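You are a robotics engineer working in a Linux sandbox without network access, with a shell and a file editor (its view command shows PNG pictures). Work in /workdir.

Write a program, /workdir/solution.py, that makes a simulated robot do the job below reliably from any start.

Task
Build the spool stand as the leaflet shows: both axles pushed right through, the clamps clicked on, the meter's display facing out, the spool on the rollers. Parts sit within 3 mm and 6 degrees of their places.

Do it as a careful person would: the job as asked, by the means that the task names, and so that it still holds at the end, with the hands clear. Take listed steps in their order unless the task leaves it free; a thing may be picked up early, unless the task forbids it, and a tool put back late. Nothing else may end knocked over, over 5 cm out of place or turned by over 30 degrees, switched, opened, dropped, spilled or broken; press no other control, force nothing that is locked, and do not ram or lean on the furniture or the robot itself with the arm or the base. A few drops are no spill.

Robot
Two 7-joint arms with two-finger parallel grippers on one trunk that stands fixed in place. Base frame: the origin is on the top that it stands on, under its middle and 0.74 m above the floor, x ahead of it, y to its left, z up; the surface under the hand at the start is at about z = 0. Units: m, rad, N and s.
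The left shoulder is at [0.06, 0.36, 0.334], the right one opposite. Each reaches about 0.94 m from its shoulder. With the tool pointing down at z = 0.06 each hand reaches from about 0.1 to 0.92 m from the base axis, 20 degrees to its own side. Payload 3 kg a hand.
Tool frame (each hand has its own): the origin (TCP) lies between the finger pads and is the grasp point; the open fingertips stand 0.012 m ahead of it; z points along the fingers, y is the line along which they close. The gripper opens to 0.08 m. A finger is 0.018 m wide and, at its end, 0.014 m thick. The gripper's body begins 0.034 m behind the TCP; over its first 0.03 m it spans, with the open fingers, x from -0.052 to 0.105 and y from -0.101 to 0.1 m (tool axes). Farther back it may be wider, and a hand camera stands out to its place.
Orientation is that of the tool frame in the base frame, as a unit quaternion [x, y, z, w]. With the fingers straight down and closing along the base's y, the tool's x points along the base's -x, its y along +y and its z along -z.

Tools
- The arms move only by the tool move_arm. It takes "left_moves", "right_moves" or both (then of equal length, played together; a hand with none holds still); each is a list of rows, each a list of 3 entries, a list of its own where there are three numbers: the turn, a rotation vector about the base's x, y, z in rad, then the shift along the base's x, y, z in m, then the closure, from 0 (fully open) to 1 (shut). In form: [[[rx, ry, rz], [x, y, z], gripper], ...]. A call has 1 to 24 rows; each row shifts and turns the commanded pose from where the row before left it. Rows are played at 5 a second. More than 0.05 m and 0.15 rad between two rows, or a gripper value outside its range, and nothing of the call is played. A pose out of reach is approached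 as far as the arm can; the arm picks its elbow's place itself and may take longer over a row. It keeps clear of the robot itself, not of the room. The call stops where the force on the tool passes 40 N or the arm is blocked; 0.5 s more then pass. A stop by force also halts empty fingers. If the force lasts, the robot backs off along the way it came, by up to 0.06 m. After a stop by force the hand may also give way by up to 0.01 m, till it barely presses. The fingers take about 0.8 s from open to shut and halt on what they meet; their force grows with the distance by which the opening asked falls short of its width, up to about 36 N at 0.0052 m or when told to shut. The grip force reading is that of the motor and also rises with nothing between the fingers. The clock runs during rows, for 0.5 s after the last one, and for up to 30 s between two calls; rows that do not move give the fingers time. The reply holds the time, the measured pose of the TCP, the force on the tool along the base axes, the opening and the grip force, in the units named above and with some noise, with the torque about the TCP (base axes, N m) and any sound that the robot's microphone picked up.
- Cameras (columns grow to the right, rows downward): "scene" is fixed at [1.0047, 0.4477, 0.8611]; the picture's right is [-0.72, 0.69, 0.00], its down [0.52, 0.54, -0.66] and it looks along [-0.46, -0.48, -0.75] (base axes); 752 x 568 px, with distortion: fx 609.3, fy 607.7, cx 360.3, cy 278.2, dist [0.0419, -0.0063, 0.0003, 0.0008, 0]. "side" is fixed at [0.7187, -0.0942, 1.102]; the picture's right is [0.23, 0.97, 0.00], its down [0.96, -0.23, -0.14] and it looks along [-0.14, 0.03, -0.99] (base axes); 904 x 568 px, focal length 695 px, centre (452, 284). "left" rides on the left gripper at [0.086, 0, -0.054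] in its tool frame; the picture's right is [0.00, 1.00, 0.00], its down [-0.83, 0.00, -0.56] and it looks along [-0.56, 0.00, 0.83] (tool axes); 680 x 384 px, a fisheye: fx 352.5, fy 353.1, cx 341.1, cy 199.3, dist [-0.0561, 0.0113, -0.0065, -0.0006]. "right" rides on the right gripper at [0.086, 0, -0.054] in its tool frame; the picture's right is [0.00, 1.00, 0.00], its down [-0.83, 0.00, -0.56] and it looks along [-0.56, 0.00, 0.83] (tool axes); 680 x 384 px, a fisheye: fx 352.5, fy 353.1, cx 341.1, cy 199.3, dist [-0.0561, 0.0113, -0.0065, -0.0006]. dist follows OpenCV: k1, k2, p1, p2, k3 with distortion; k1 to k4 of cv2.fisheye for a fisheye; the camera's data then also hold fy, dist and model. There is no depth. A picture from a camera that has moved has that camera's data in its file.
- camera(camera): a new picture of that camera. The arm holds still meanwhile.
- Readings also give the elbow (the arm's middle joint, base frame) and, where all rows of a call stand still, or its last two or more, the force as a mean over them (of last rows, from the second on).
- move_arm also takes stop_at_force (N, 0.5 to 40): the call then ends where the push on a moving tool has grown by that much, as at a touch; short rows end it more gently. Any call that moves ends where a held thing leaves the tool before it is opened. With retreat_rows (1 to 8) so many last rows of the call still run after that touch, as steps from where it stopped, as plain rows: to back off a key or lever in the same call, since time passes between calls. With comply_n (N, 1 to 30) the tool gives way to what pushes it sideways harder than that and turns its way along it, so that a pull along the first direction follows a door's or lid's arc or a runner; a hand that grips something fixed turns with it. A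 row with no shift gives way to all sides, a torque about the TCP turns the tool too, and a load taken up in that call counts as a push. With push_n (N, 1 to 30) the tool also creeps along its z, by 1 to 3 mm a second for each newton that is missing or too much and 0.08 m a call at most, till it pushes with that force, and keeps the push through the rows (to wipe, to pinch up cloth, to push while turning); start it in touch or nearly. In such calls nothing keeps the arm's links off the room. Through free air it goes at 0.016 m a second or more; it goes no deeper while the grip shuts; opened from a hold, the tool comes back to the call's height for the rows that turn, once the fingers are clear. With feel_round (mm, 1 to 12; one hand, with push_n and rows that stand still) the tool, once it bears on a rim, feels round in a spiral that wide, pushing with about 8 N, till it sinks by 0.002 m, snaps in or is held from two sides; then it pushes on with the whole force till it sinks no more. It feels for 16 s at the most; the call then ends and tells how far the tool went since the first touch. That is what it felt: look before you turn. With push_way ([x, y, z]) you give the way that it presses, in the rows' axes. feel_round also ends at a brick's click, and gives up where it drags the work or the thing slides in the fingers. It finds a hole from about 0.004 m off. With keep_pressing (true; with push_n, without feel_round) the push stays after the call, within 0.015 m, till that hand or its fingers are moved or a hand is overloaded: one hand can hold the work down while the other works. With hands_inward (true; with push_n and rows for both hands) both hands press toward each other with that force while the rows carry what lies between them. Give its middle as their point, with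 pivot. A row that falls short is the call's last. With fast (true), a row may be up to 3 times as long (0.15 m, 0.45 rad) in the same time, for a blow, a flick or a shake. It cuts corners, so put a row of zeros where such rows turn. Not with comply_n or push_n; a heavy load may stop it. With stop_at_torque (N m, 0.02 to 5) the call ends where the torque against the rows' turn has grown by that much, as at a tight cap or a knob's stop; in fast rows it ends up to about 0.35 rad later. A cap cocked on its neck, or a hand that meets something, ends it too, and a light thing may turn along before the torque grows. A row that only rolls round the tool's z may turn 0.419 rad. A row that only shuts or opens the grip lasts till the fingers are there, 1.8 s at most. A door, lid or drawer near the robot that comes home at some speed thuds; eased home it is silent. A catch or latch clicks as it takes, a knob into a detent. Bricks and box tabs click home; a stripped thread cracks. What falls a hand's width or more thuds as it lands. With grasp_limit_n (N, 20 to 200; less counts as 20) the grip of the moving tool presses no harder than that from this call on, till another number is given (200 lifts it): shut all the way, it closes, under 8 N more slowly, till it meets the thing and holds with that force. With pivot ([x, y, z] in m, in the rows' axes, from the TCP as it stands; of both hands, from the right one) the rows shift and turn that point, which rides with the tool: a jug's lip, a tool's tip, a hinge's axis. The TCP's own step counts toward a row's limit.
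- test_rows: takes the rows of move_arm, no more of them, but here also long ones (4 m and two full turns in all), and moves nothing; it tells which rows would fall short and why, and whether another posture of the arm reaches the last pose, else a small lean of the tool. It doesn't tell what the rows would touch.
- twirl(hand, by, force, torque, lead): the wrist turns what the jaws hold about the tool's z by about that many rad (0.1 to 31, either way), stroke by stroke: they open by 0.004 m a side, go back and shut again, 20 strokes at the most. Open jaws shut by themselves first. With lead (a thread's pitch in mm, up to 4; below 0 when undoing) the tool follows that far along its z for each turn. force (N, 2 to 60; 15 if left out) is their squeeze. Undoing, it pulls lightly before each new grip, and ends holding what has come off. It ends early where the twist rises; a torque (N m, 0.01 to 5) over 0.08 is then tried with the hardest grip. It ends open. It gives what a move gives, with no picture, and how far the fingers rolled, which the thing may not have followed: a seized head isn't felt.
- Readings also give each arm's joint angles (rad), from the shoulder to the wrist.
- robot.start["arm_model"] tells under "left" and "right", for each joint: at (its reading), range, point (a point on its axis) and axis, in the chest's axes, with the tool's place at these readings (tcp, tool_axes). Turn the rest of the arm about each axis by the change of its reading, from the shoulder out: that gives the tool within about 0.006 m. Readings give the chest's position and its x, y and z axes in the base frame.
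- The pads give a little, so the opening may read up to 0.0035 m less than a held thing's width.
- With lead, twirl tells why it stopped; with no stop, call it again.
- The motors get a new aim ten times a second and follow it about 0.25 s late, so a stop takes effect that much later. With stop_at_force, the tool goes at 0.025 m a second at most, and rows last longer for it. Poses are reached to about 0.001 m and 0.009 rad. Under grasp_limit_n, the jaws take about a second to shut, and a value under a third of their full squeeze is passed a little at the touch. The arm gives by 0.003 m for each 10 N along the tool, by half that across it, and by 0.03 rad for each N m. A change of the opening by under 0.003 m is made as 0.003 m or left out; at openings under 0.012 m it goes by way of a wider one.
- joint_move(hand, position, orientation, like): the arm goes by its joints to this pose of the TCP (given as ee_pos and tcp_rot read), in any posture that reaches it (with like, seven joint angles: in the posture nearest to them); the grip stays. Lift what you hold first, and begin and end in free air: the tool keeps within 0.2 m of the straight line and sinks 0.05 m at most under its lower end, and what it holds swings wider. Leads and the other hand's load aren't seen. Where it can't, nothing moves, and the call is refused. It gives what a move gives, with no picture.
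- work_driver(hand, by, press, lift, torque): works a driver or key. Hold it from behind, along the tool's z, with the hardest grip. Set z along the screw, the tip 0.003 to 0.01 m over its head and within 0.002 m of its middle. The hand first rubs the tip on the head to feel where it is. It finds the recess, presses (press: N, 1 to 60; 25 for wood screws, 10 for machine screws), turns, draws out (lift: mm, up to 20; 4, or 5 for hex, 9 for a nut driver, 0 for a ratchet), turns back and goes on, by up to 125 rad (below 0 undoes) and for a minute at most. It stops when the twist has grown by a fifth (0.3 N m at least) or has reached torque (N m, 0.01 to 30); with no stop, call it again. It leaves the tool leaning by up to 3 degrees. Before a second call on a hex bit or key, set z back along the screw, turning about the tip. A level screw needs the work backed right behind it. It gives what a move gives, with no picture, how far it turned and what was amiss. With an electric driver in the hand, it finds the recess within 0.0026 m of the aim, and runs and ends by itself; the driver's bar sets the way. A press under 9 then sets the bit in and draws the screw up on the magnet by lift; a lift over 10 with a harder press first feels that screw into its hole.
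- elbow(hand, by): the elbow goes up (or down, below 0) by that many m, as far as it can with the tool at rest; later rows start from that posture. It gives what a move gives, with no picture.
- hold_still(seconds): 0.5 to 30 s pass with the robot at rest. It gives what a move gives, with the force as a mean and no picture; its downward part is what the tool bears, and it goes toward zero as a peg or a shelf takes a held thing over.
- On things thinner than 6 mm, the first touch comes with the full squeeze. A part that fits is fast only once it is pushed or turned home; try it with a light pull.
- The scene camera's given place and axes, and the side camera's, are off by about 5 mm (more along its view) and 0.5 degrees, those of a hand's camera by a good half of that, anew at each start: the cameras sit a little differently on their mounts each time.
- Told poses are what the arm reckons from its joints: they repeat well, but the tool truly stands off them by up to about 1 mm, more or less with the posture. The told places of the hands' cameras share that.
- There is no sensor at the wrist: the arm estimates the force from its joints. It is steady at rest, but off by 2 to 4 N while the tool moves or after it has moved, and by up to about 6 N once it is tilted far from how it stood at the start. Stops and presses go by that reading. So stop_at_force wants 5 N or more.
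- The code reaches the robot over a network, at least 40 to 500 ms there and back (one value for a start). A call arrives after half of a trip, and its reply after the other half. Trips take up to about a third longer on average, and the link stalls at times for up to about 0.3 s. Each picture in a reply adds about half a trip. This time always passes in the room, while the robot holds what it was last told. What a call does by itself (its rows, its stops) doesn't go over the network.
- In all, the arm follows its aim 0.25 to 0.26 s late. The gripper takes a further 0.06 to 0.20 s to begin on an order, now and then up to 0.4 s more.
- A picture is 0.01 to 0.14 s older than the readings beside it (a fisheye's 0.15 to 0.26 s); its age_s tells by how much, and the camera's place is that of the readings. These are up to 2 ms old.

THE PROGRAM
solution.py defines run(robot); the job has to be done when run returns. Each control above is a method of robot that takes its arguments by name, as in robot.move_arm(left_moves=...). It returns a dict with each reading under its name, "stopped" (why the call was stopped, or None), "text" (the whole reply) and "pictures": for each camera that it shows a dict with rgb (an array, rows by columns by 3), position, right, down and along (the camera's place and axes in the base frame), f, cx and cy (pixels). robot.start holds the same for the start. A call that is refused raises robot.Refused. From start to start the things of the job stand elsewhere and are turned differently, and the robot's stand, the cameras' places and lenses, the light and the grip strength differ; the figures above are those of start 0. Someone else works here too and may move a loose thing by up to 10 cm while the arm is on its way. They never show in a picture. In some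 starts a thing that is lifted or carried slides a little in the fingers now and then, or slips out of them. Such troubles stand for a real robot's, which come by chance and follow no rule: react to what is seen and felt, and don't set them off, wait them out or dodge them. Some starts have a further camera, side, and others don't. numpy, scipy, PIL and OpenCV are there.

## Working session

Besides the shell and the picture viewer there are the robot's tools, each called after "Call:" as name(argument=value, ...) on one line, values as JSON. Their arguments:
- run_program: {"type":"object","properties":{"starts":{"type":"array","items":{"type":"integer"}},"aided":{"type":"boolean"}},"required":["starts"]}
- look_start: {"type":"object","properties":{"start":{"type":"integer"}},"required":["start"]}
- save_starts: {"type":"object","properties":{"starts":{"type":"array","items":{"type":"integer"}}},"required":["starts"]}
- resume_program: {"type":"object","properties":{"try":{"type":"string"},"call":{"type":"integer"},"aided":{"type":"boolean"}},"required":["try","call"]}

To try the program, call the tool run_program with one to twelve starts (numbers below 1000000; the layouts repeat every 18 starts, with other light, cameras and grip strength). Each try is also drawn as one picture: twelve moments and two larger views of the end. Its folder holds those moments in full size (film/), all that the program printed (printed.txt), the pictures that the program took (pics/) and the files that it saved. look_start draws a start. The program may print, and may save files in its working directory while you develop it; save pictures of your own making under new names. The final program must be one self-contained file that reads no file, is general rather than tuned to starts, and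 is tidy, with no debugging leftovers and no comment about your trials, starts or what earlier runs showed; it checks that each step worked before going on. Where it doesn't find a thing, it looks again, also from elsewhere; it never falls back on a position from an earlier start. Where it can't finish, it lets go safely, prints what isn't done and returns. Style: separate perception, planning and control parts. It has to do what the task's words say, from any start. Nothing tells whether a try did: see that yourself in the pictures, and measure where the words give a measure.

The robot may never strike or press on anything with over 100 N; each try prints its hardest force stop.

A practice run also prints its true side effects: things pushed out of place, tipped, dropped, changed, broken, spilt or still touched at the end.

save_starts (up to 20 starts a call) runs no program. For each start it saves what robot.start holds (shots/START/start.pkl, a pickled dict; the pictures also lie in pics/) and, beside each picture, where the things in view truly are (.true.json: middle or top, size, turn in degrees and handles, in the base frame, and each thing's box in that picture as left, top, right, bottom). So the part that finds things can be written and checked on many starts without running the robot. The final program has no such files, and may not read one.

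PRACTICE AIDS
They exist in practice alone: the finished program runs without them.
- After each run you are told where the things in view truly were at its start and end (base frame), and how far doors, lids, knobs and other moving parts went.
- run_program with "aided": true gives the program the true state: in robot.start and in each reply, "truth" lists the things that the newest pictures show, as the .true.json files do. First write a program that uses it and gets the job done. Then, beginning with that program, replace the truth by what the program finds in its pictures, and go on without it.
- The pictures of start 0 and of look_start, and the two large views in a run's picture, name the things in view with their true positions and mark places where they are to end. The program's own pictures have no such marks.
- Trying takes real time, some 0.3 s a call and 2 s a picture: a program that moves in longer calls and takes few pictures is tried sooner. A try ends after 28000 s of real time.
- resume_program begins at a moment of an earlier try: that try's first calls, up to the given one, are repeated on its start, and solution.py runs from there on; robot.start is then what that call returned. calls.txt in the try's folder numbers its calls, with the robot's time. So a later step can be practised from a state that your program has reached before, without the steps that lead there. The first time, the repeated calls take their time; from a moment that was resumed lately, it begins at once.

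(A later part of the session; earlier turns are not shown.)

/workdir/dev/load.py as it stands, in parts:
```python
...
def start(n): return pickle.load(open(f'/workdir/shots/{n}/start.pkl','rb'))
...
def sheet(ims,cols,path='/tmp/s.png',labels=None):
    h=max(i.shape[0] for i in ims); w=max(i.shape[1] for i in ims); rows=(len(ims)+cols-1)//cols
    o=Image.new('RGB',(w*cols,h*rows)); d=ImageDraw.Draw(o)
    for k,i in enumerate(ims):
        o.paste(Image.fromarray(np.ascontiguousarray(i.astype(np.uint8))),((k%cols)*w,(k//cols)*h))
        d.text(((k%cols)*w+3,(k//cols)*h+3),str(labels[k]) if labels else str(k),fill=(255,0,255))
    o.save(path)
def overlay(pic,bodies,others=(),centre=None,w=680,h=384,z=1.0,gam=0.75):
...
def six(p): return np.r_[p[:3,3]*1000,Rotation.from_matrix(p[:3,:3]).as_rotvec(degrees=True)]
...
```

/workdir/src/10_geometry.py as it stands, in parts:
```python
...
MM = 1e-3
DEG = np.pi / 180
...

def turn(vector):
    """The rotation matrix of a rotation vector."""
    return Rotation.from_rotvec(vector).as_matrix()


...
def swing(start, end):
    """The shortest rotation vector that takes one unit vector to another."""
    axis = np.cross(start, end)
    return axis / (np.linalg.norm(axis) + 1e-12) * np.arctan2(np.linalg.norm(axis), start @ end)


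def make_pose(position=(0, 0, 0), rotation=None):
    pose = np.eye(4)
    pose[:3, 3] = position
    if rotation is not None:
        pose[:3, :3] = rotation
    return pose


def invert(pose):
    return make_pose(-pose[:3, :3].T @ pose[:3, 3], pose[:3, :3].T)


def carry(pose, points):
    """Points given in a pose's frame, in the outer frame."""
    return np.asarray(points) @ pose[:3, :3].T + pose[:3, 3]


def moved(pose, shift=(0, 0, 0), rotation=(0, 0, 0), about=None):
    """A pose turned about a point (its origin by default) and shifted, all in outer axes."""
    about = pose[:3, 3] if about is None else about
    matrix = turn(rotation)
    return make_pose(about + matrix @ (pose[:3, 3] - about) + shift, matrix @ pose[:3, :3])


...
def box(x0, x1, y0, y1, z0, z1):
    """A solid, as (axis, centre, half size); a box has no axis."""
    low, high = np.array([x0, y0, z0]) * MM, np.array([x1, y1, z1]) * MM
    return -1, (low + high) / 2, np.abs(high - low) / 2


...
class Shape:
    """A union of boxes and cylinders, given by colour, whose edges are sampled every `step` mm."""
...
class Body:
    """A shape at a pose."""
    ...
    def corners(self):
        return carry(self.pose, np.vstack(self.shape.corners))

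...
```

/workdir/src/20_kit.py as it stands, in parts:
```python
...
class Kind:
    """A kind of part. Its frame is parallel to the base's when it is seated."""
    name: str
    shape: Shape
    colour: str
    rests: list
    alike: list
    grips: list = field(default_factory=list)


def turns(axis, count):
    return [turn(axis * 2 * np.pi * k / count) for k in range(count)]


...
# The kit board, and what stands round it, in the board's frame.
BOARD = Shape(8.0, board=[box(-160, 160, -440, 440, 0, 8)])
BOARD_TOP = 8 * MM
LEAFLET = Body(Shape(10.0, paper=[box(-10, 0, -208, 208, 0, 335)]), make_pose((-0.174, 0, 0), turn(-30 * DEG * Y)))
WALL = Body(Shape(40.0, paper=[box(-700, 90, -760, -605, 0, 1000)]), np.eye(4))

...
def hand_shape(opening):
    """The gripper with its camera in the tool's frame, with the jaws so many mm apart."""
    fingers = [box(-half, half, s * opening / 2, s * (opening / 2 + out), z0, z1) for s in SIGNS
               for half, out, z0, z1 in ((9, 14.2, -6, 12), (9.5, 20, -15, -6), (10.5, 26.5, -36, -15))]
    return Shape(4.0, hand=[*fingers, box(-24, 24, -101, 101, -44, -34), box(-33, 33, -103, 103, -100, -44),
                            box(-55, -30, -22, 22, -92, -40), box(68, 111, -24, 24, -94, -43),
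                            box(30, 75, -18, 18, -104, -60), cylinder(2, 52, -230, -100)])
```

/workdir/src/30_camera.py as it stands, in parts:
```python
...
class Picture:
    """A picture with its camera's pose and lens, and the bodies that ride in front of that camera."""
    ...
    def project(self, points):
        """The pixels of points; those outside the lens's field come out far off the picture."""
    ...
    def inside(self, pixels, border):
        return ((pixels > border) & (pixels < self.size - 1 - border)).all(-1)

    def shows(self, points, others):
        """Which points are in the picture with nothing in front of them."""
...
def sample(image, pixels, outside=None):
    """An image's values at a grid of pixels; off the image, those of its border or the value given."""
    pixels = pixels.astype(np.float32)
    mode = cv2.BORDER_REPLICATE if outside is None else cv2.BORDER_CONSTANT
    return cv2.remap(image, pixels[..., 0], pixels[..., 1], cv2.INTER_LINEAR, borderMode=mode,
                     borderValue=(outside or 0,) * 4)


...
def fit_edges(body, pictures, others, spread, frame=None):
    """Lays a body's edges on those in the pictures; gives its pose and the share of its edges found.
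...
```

View /tmp/s.png

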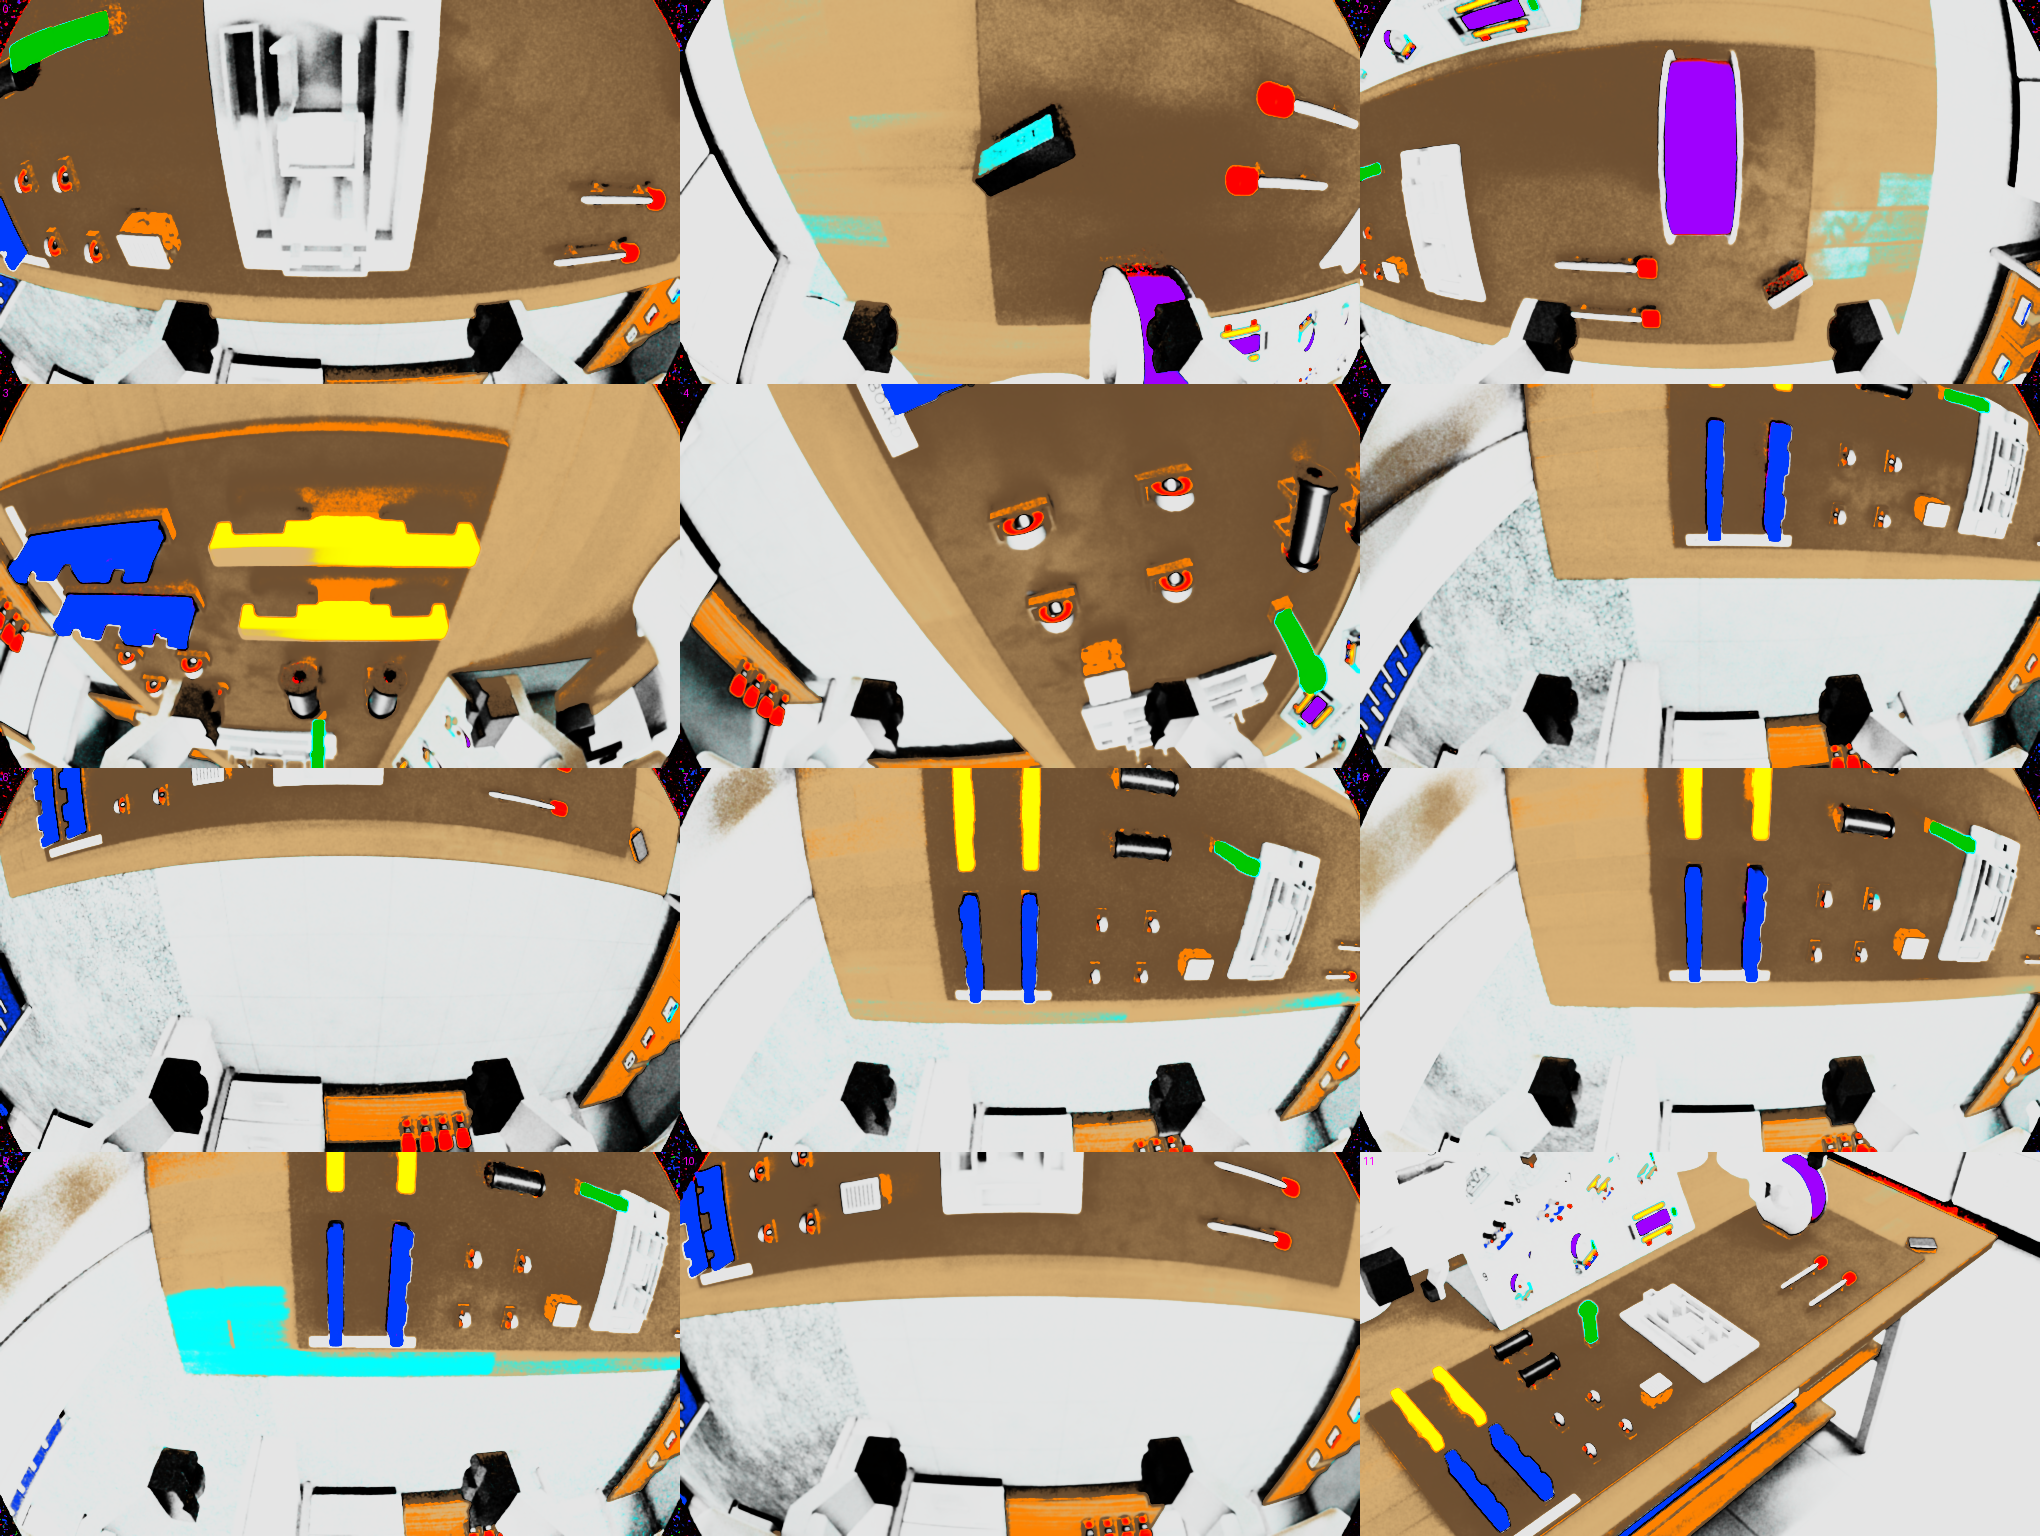

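```bash
cd /workdir && python - <<'E'
import re
p='src/20_kit.py'; s=open(p).read()
s=s.replace("    colour: str\n","")
for c in ("grey","orange","blue","red","dark","yellow","green","purple"):
    s=s.replace(f'"{c}", [Z',"[Z")
s=s.replace('''WALL = Body''','''LABEL = Body(Shape(10.0, steel=[box(128, 156, -425, -295, 0, 8.1)]), np.eye(4))
WALL = Body''')
open(p,'w').write(s)
E
cat > src/40_search.py <<'E'


# ---------------------------------------------------------------------------------------------
# Perception: finding things by their colours
# ---------------------------------------------------------------------------------------------

# Classes of pixels: the mean and the spread of their tints, counted from the board's own tint.
PIXEL_CLASSES = {
    "board": ((0, 0, -0.15), (0.05, 0.05, 0.4)), "wood": ((-0.08, -0.05, 0.5), (0.07, 0.07, 0.3)),
    "brown": ((0.13, -0.14, -0.7), (0.06, 0.07, 0.4)), "shade": ((0.05, -0.03, -1.6), (0.15, 0.13, 0.4)),
    "grey": ((-0.19, 0.19, 0.3), (0.06, 0.06, 0.4)), "dark": ((-0.16, 0.17, -0.9), (0.06, 0.06, 0.45)),
    "blue": ((-0.6, 0.73, -0.5), (0.17, 0.15, 0.7)), "purple": ((0.35, 0.95, -0.6), (0.2, 0.2, 0.7)),
    "red": ((0.6, 0.16, -0.6), (0.28, 0.1, 0.7)), "orange": ((0.33, -0.3, -0.3), (0.14, 0.2, 0.5)),
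    "green": ((-1.2, -0.6, -0.1), (0.35, 0.2, 0.6)), "yellow": ((-0.03, -0.85, 0.2), (0.08, 0.25, 0.6)),
    "display": ((-0.26, 0, 0), (0.05, 0.06, 0.35)),
}
# How much a class of pixels speaks for a part's colour; any class that isn't named speaks against it.
LIKENESS = {
    "grey": {"grey": 1, "dark": 0.2}, "steel": {"grey": 1, "dark": 1, "shade": 0, "red": 0, "brown": -0.5},
    "dark": {"dark": 1, "shade": 0.7, "grey": 0.3, "brown": -0.2, "red": -0.3},
    "red": {"red": 1.5, "shade": 0, "brown": 0, "orange": 0, "dark": -0.3},
    "orange": {"orange": 1, "brown": 0.5, "red": 0.3, "shade": 0, "board": -0.3, "wood": -0.5},
    "blue": {"blue": 1}, "purple": {"purple": 1}, "green": {"green": 1}, "yellow": {"yellow": 1},
    "display": {"display": 1.5, "wood": 0.3, "grey": 0, "board": -0.3, "dark": -0.7},
    "anything": dict.fromkeys(PIXEL_CLASSES, 1),
}
VOTES = {colour: np.float32([likeness.get(name, -1) for name in PIXEL_CLASSES])
         for colour, likeness in LIKENESS.items()}


def tints(picture):
    """For each pixel the logarithms of red over green, of blue over green, and of green."""
    red, green, blue = np.moveaxis(np.log(cv2.GaussianBlur(picture.rgb, None, 0.6) + 4), -1, 0)
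    return np.stack([red - green, blue - green, green], -1)


def is_brown(tint):
    return (tint[..., 0] > 0.08) & (tint[..., 0] - tint[..., 1] > 0.25)


def flat_grid(xs, ys, z):
    return np.stack(np.broadcast_arrays(*np.meshgrid(xs, ys), z), -1)


def find_board(pictures):
    """The board's pose, as the outline with the darker brown inside and the brighter wood outside."""
    centre, span = np.array([0.45, 0, 0]), np.arange(-200, 201) * 4 * MM
    grid = flat_grid(span, span, 0.0)
    contrast = 0
    for picture in pictures:
        tint = sample(tints(picture), picture.project(centre + grid + BOARD.middle), 0)
        brown, light = np.float32(is_brown(tint)), tint[..., 2]
        around = cv2.GaussianBlur(brown * light, None, 4) / (cv2.GaussianBlur(brown, None, 4) + 1e-3)
        contrast = contrast + brown * np.clip(light - around, -0.12, 0.12)
    matches = []
    for yaw in np.arange(-90, 90, 2) * DEG:
        outside = (np.abs(grid[80:-80, 80:-80] @ turn(yaw * Z)) - BOARD.high)[..., :2].max(-1)
        outline = np.float32(np.sign(outside) * (np.abs(outside) < 12 * MM))
        _, score, _, (column, row) = cv2.minMaxLoc(cv2.matchTemplate(contrast, outline, cv2.TM_CCORR))
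        matches.append((score, make_pose(centre + grid[row + 120, column + 120], turn(yaw * Z))))
    return fit_edges(Body(BOARD, highest(matches)), pictures, [], (6, 6, 0.1, 0.01, 0.01, 1))[0]


def classify(picture, board):
    """The class of each pixel; the board that the picture shows tells its exposure and colour cast."""
    tint = tints(picture)
    points = carry(board, flat_grid(np.linspace(-0.15, 0.15, 30), np.linspace(-0.43, 0.43, 86), BOARD_TOP))
    pixels = picture.project(points.reshape(-1, 3))
    seen = sample(tint, pixels[None], 0)[0]
    seen = seen[is_brown(seen)]
    tint -= np.median(seen, axis=0) if len(seen) > 30 else np.float32([0.2, -0.24, 4.7])
    costs = [(((tint - np.float32(mean)) / np.float32(spread)) ** 2).sum(-1) + np.float32(2 * np.log(spread).sum())
             for mean, spread in PIXEL_CLASSES.values()]
    return np.argmin(costs, axis=0).astype(np.uint8)


class Evidence:
    """What a picture says for and against each colour, beyond what the known bodies account for."""

    def __init__(self, picture, known):
        self.picture, self.known = picture, known
        self.explained = np.zeros(picture.classes.shape, bool)
        outlines = {}
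        for body in (*picture.screens, *known):
            for colour, wire in zip(body.shape.colours, body.shape.wires):
                pixels = picture.project(carry(body.pose, wire))
                pixels = pixels[pixels[:, 0] > -999].round().astype(np.int32)
                if len(pixels) > 2:
                    mask = outlines.setdefault(colour, np.zeros(picture.classes.shape, np.uint8))
                    cv2.fillConvexPoly(mask, cv2.convexHull(pixels), 1)
        for colour, mask in outlines.items():
            self.explained |= (cv2.dilate(mask, np.ones((5, 5))) > 0) & (VOTES[colour][picture.classes] >= 0)
        self.maps = {}

    def votes(self, colour, pixels):
        if colour not in self.maps:
            votes = VOTES[colour][self.picture.classes]
            self.maps[colour] = np.where(self.explained, np.minimum(votes, 0), votes)
        return sample(self.maps[colour], pixels, 0)

    def support(self, body, shifts=np.zeros((1, 3)), rays=20):
        """The votes for a body at each of some shifts, summed over its area, and that area."""
        picture = self.picture
        towards = body.middle - picture.eye
        axes = turn(swing(Z, unit(towards)))
        flat = (body.corners - picture.eye) @ axes
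        flat = flat[:, :2] / np.maximum(flat[:, 2:], 10 * MM)
        low, high = flat.min(0), flat.max(0)
        pitch = np.sqrt(np.prod(high - low)) / rays
        ways = flat_grid(*(np.arange(a + pitch / 2, b, pitch) for a, b in zip(low, high)), 1.0).reshape(-1, 3) @ axes.T
        entries = body.entries(picture.eye, picture.eye + ways)
        hit = np.isfinite(entries.min(1))
        points = picture.eye + ways[hit] * entries[hit].min(1, keepdims=True)
        shown = picture.shows(points, self.known)
        colours, points = np.array(body.shape.colours)[entries[hit].argmin(1)[shown]], points[shown]
        pixels = picture.project(points + shifts[:, None])
        total = sum((self.votes(colour, pixels[:, colours == colour]).sum(1) for colour in set(colours)),
                    np.zeros(len(shifts)))
        patch = pitch ** 2 * np.linalg.norm(towards)
        return total * patch, len(points) * patch


def agreement(body, views):
    """How well the colours in the pictures agree with a body's, from -1 to about 1."""
    support = [view.support(body) for view in views]
    return float(sum(votes[0] for votes, _ in support) / (sum(area for _, area in support) + 1e-9))


def likely_places(kind, views, board, most):
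    """Places on the bench where the pictures show a kind's colours, the likeliest first."""
    pitch, height = 3 * MM, BOARD_TOP + kind.shape.middle[2] - kind.shape.low[2]
    grid = carry(board, flat_grid(*(np.arange(low, high, pitch) for low, high in BENCH_AREA), height))
    total, weight = 0, 0.3
    for view in views:
        pixels = view.picture.project(grid)
        sharpness = view.picture.inside(pixels, 5) * 0.3 / np.linalg.norm(grid - view.picture.eye, axis=-1)
        votes = np.max([view.votes(colour, pixels) for colour in set(kind.shape.colours)], axis=0)
        total, weight = total + sharpness * np.maximum(votes, 0), weight + sharpness
    likeness = cv2.GaussianBlur(total / weight, None, kind.shape.radius / pitch / 3)
    places = []
    while len(places) < most and likeness.max() > 0.04:
        places.append(grid[np.unravel_index(likeness.argmax(), likeness.shape)])
        likeness[np.linalg.norm(grid - places[-1], axis=-1) < 0.6 * kind.shape.radius + 8 * MM] = 0
    return places


def resting_poses(kind, place, ground):
    """The ways in which a part can lie on level ground with its middle over a place."""
    rotations = []
    for up, yaw in itertools.product(kind.rests, turns(Z, 18)):
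        rotation = yaw @ turn(swing(unit(up), Z))
        if all(np.abs(rotation @ alike - other).max() > 0.01 for other in rotations for alike in kind.alike):
            rotations.append(rotation)
            body = Body(kind.shape, make_pose(place - rotation @ kind.shape.middle, rotation))
            yield moved(body.pose, (ground - body.corners[:, 2].min()) * Z)


def best_shift(shape, pose, views, shifts):
    support = sum(view.support(Body(shape, pose), shifts)[0] for view in views)
    return support.max(), moved(pose, shifts[support.argmax()])


def match_at(kind, place, ground, views):
    """The poses near a place that fit the colours in the pictures best."""
    steps = np.linspace(-1, 1, 9)
    reach = 10 * MM + 0.2 * kind.shape.radius
    shifts = flat_grid(steps, steps, 0.0).reshape(-1, 3) * reach
    matches = [best_shift(kind.shape, pose, views, shifts) for pose in resting_poses(kind, place, ground)]
    for _, pose in sorted(matches, key=lambda match: -match[0])[:3]:
        for step in (7 * DEG, 3 * DEG):
            middle = carry(pose, kind.shape.middle)
            pose = highest(best_shift(kind.shape, moved(pose, rotation=k * step * Z, about=middle), views, shifts / 4)
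                           for k in (-1, 0, 1))
        yield pose
E
python - <<'E'
p='/workdir/src/10_geometry.py'; s=open(p).read()
s=s.replace('''def turn(vector):''','''def highest(scored):
    """The thing with the highest score among (score, thing) pairs."""
    return max(scored, key=lambda pair: pair[0])[1]


def unit(vector):
    return vector / (np.linalg.norm(vector) + 1e-12)


def turn(vector):''')
s=s.replace('''    return axis / (np.linalg.norm(axis) + 1e-12) * np.arctan2(np.linalg.norm(axis), start @ end)''','''    size = np.arctan2(np.linalg.norm(axis), start @ end)
    return unit(axis if size < 3.14 else np.cross(start, np.roll(start, 1))) * size''')
open(p,'w').write(s)
p='/workdir/src/20_kit.py'; s=open(p).read()
s=s.replace("paper=[","anything=[").replace("hand=[*fingers","anything=[*fingers").replace("Shape(8.0, board=[","Shape(8.0, anything=[")
s=s.replace("BOARD_TOP = 8 * MM\n","BOARD_TOP = 8 * MM\nBENCH_AREA = (-0.26, 0.2), (-0.58, 0.58)\n")
open(p,'w').write(s)
E
cat > /tmp/b.py <<'E'
import sys; sys.path.insert(0,'dev')
from load import *
boards=pickle.load(open('dev/boards.pkl','rb'))
# bench ortho with label/leaflet models
ims=[]
for n in (0,16,11):
    s=start(n); b=boards[n]
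    for cam in ('scene','side' if 'side' in s['pictures'] else 'right'):
        p=Picture(s['pictures'][cam])
        im=overlay(p,[Body(x.shape,b@x.pose) for x in (LEAFLET,LABEL,Body(BOARD,np.eye(4)))],w=752,h=568)
        ims.append(im)
sheet(ims,2)
E
python /tmp/b.py
```

```text
(no output)
```

View /tmp/s.png

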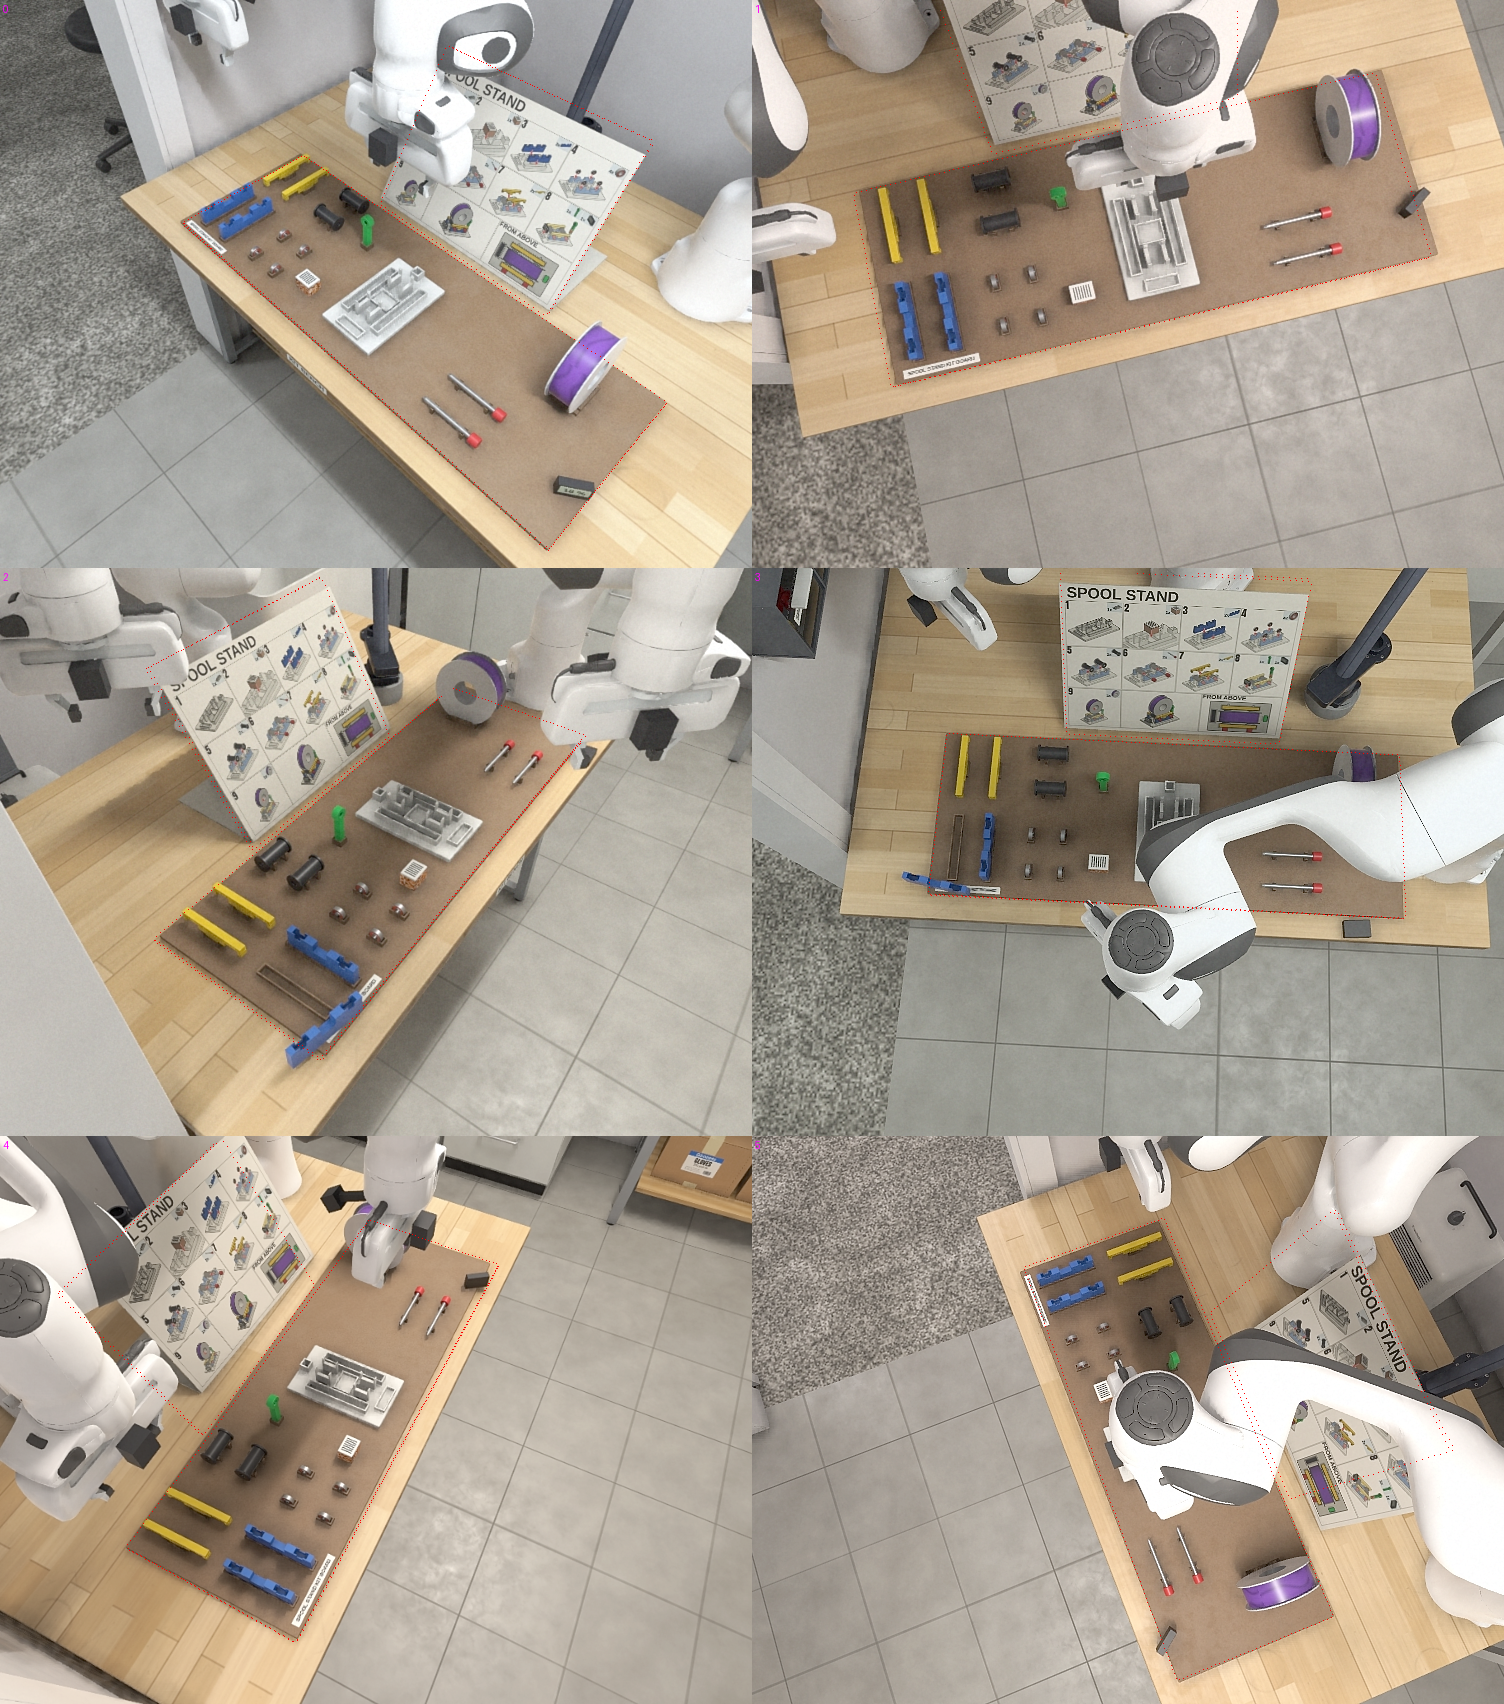

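```bash
cd /workdir && cat > /tmp/b.py <<'E'
import sys; sys.path.insert(0,'dev')
from load import *
boards=pickle.load(open('dev/boards.pkl','rb'))
ims=[]
for n in range(18):
    s=start(n); b=boards[n]
    p=Picture(s['pictures']['scene'])
    L=Body(LEAFLET.shape,b@LEAFLET.pose)
    im=overlay(p,[],centre=L.middle,w=340,h=300,z=0.8).copy()
    c=(p.project(carry(L.pose,np.array([[0,-208,0],[0,208,0],[0,208,325],[0,-208,325]])*MM))-p.project(L.middle))*0.8+[170,150]
    cv2.polylines(im,[c.astype(np.int32)],True,(255,0,0),1)
    ims.append(im)
sheet(ims,6)
E
python /tmp/b.py
```

```text
(no output)
```

View /tmp/s.png

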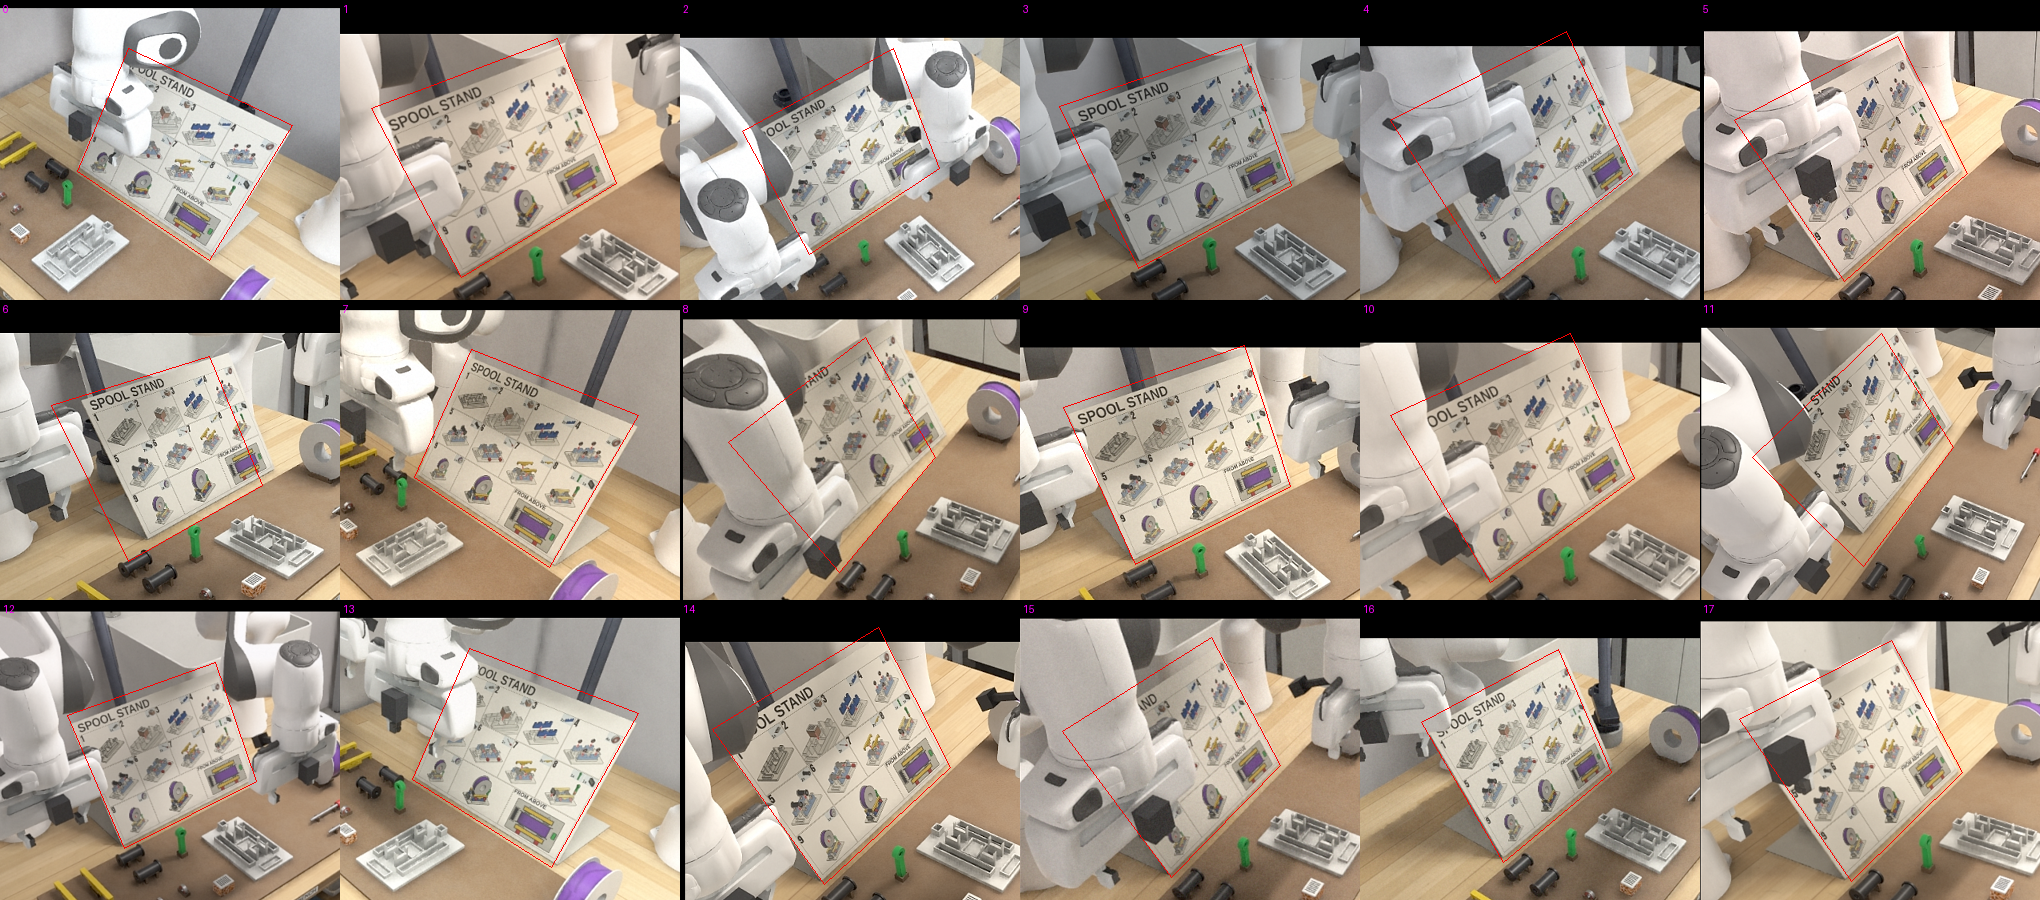

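```bash
cd /workdir && cat > /tmp/b.py <<'E'
import sys; sys.path.insert(0,'dev')
from load import *
boards=pickle.load(open('dev/boards.pkl','rb'))
ims=[]
sh=Shape(6.0,grey=[box(-2,0,-200,200,0,320)])
for n,cam in ((16,'side'),(9,'scene')):
    s=start(n); b=boards[n]
    p=Picture(s['pictures'][cam])
    q,f=fit_edges(Body(sh,b@LEAFLET.pose),[p],[],[6,6,1,.1,1,1]); print(six(invert(b)@q),f)
    yy,zz=np.meshgrid(np.arange(-220,220,0.5),np.arange(340,-20,-0.5))
    im=sample(p.rgb,p.project(carry(q,np.stack([yy*0,yy,zz],-1)*MM)))
    im[::40,::4]=(255,0,0); im[::4,::40]=(255,0,0); ims.append(im)
sheet(ims,2)
E
python /tmp/b.py
```

```text
[-165.3     5.22   -0.05   -0.07  -30.05   -0.05] 0.8782894736842105
[-174.36    0.25   -9.31   -0.19  -24.98   -0.85] 0.9243697478991597
```

View /tmp/s.png

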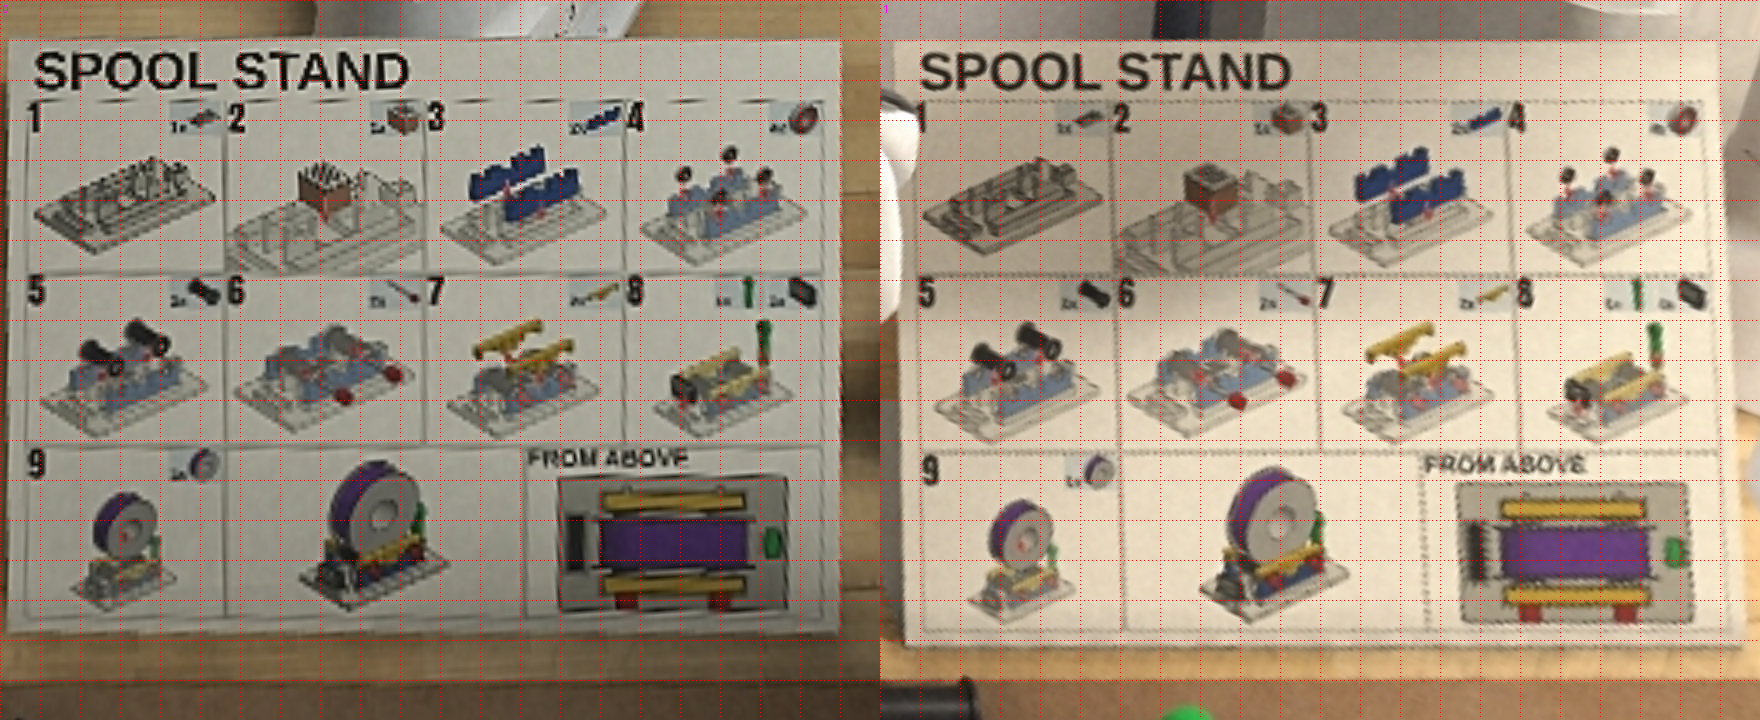

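```bash
cd /workdir && df -h . | tail -1; ls runs/014_start0 runs/014_start0/pics | head -30; cat runs/014_start0/pics/$(ls runs/014_start0/pics | grep json | sed -n 6p) | head -c 700; echo; head -5 runs/014_start0/calls.txt | cut -c1-200
cat > /tmp/b.py <<'E'
import sys; sys.path.insert(0,'dev')
from load import *
boards=pickle.load(open('dev/boards.pkl','rb'))
sh=Shape(6.0,grey=[box(-2,0,-210,210,0,297)],purple=[box(-1,.2,90,163,32,56)])
for n in (16,34,0,18,9,2,12):
    s=start(n); b=boards[n]
    ps=[Picture(p) for p in s['pictures'].values()]
    q,f=fit_edges(Body(sh,b@LEAFLET.pose),ps,[],[6,6,1,.1,1,1]); print(six(invert(b)@q),f)
E
python /tmp/b.py
```

```text
/dev/vda        252G  2.0G   80G   3% /
runs/014_start0:
calls.txt
film
film.png
pics
printed.txt
shots.pkl
solution.py

runs/014_start0/pics:
332_left.json
332_left.png
343_left.json
343_left.png
345_left.json
345_left.png
348_left.json
348_left.png
350_left.json
350_left.png
352_left.json
352_left.png
354_left.json
354_left.png
357_left.json
357_left.png
363_right.json
363_right.png
376_right.json
376_right.png
{"position": [0.4604, -0.0415, 0.1096], "right": [-1.0, -0.0028, -0.0023], "down": [-0.0036, 0.8303, 0.5574], "along": [0.0003, 0.5574, -0.8303], "f": 352.5, "cx": 341.1, "cy": 199.3, "fy": 353.1, "dist": [-0.0561, 0.0113, -0.0065, -0.0006], "model": "fisheye", "age_s": 0.257}
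1 3.1 s move_arm
2 4.2 s move_arm
3 7.7 s move_arm
4 10.3 s move_arm
5 10.7 s camera
[-164.42    1.23    0.88    0.17  -29.86    0.25] 0.6782729805013927
[-179.39   -2.09    0.1     0.03  -30.14    0.5 ] 0.5375375375375375
[-188.28    8.25    1.11    0.03  -30.02    0.07] 0.46238532110091746
[-188.86   -0.68    0.62    0.03  -29.57   -0.06] 0.6552901023890785
[-186.95    5.1     0.99   -0.15  -30.47   -0.27] 0.652014652014652
[-191.77    3.37   -2.48    0.07  -28.88    0.07] 0.47769516728624534
[-180.52    0.86   -0.29    0.02  -28.69    0.11] 0.7065217391304348
```

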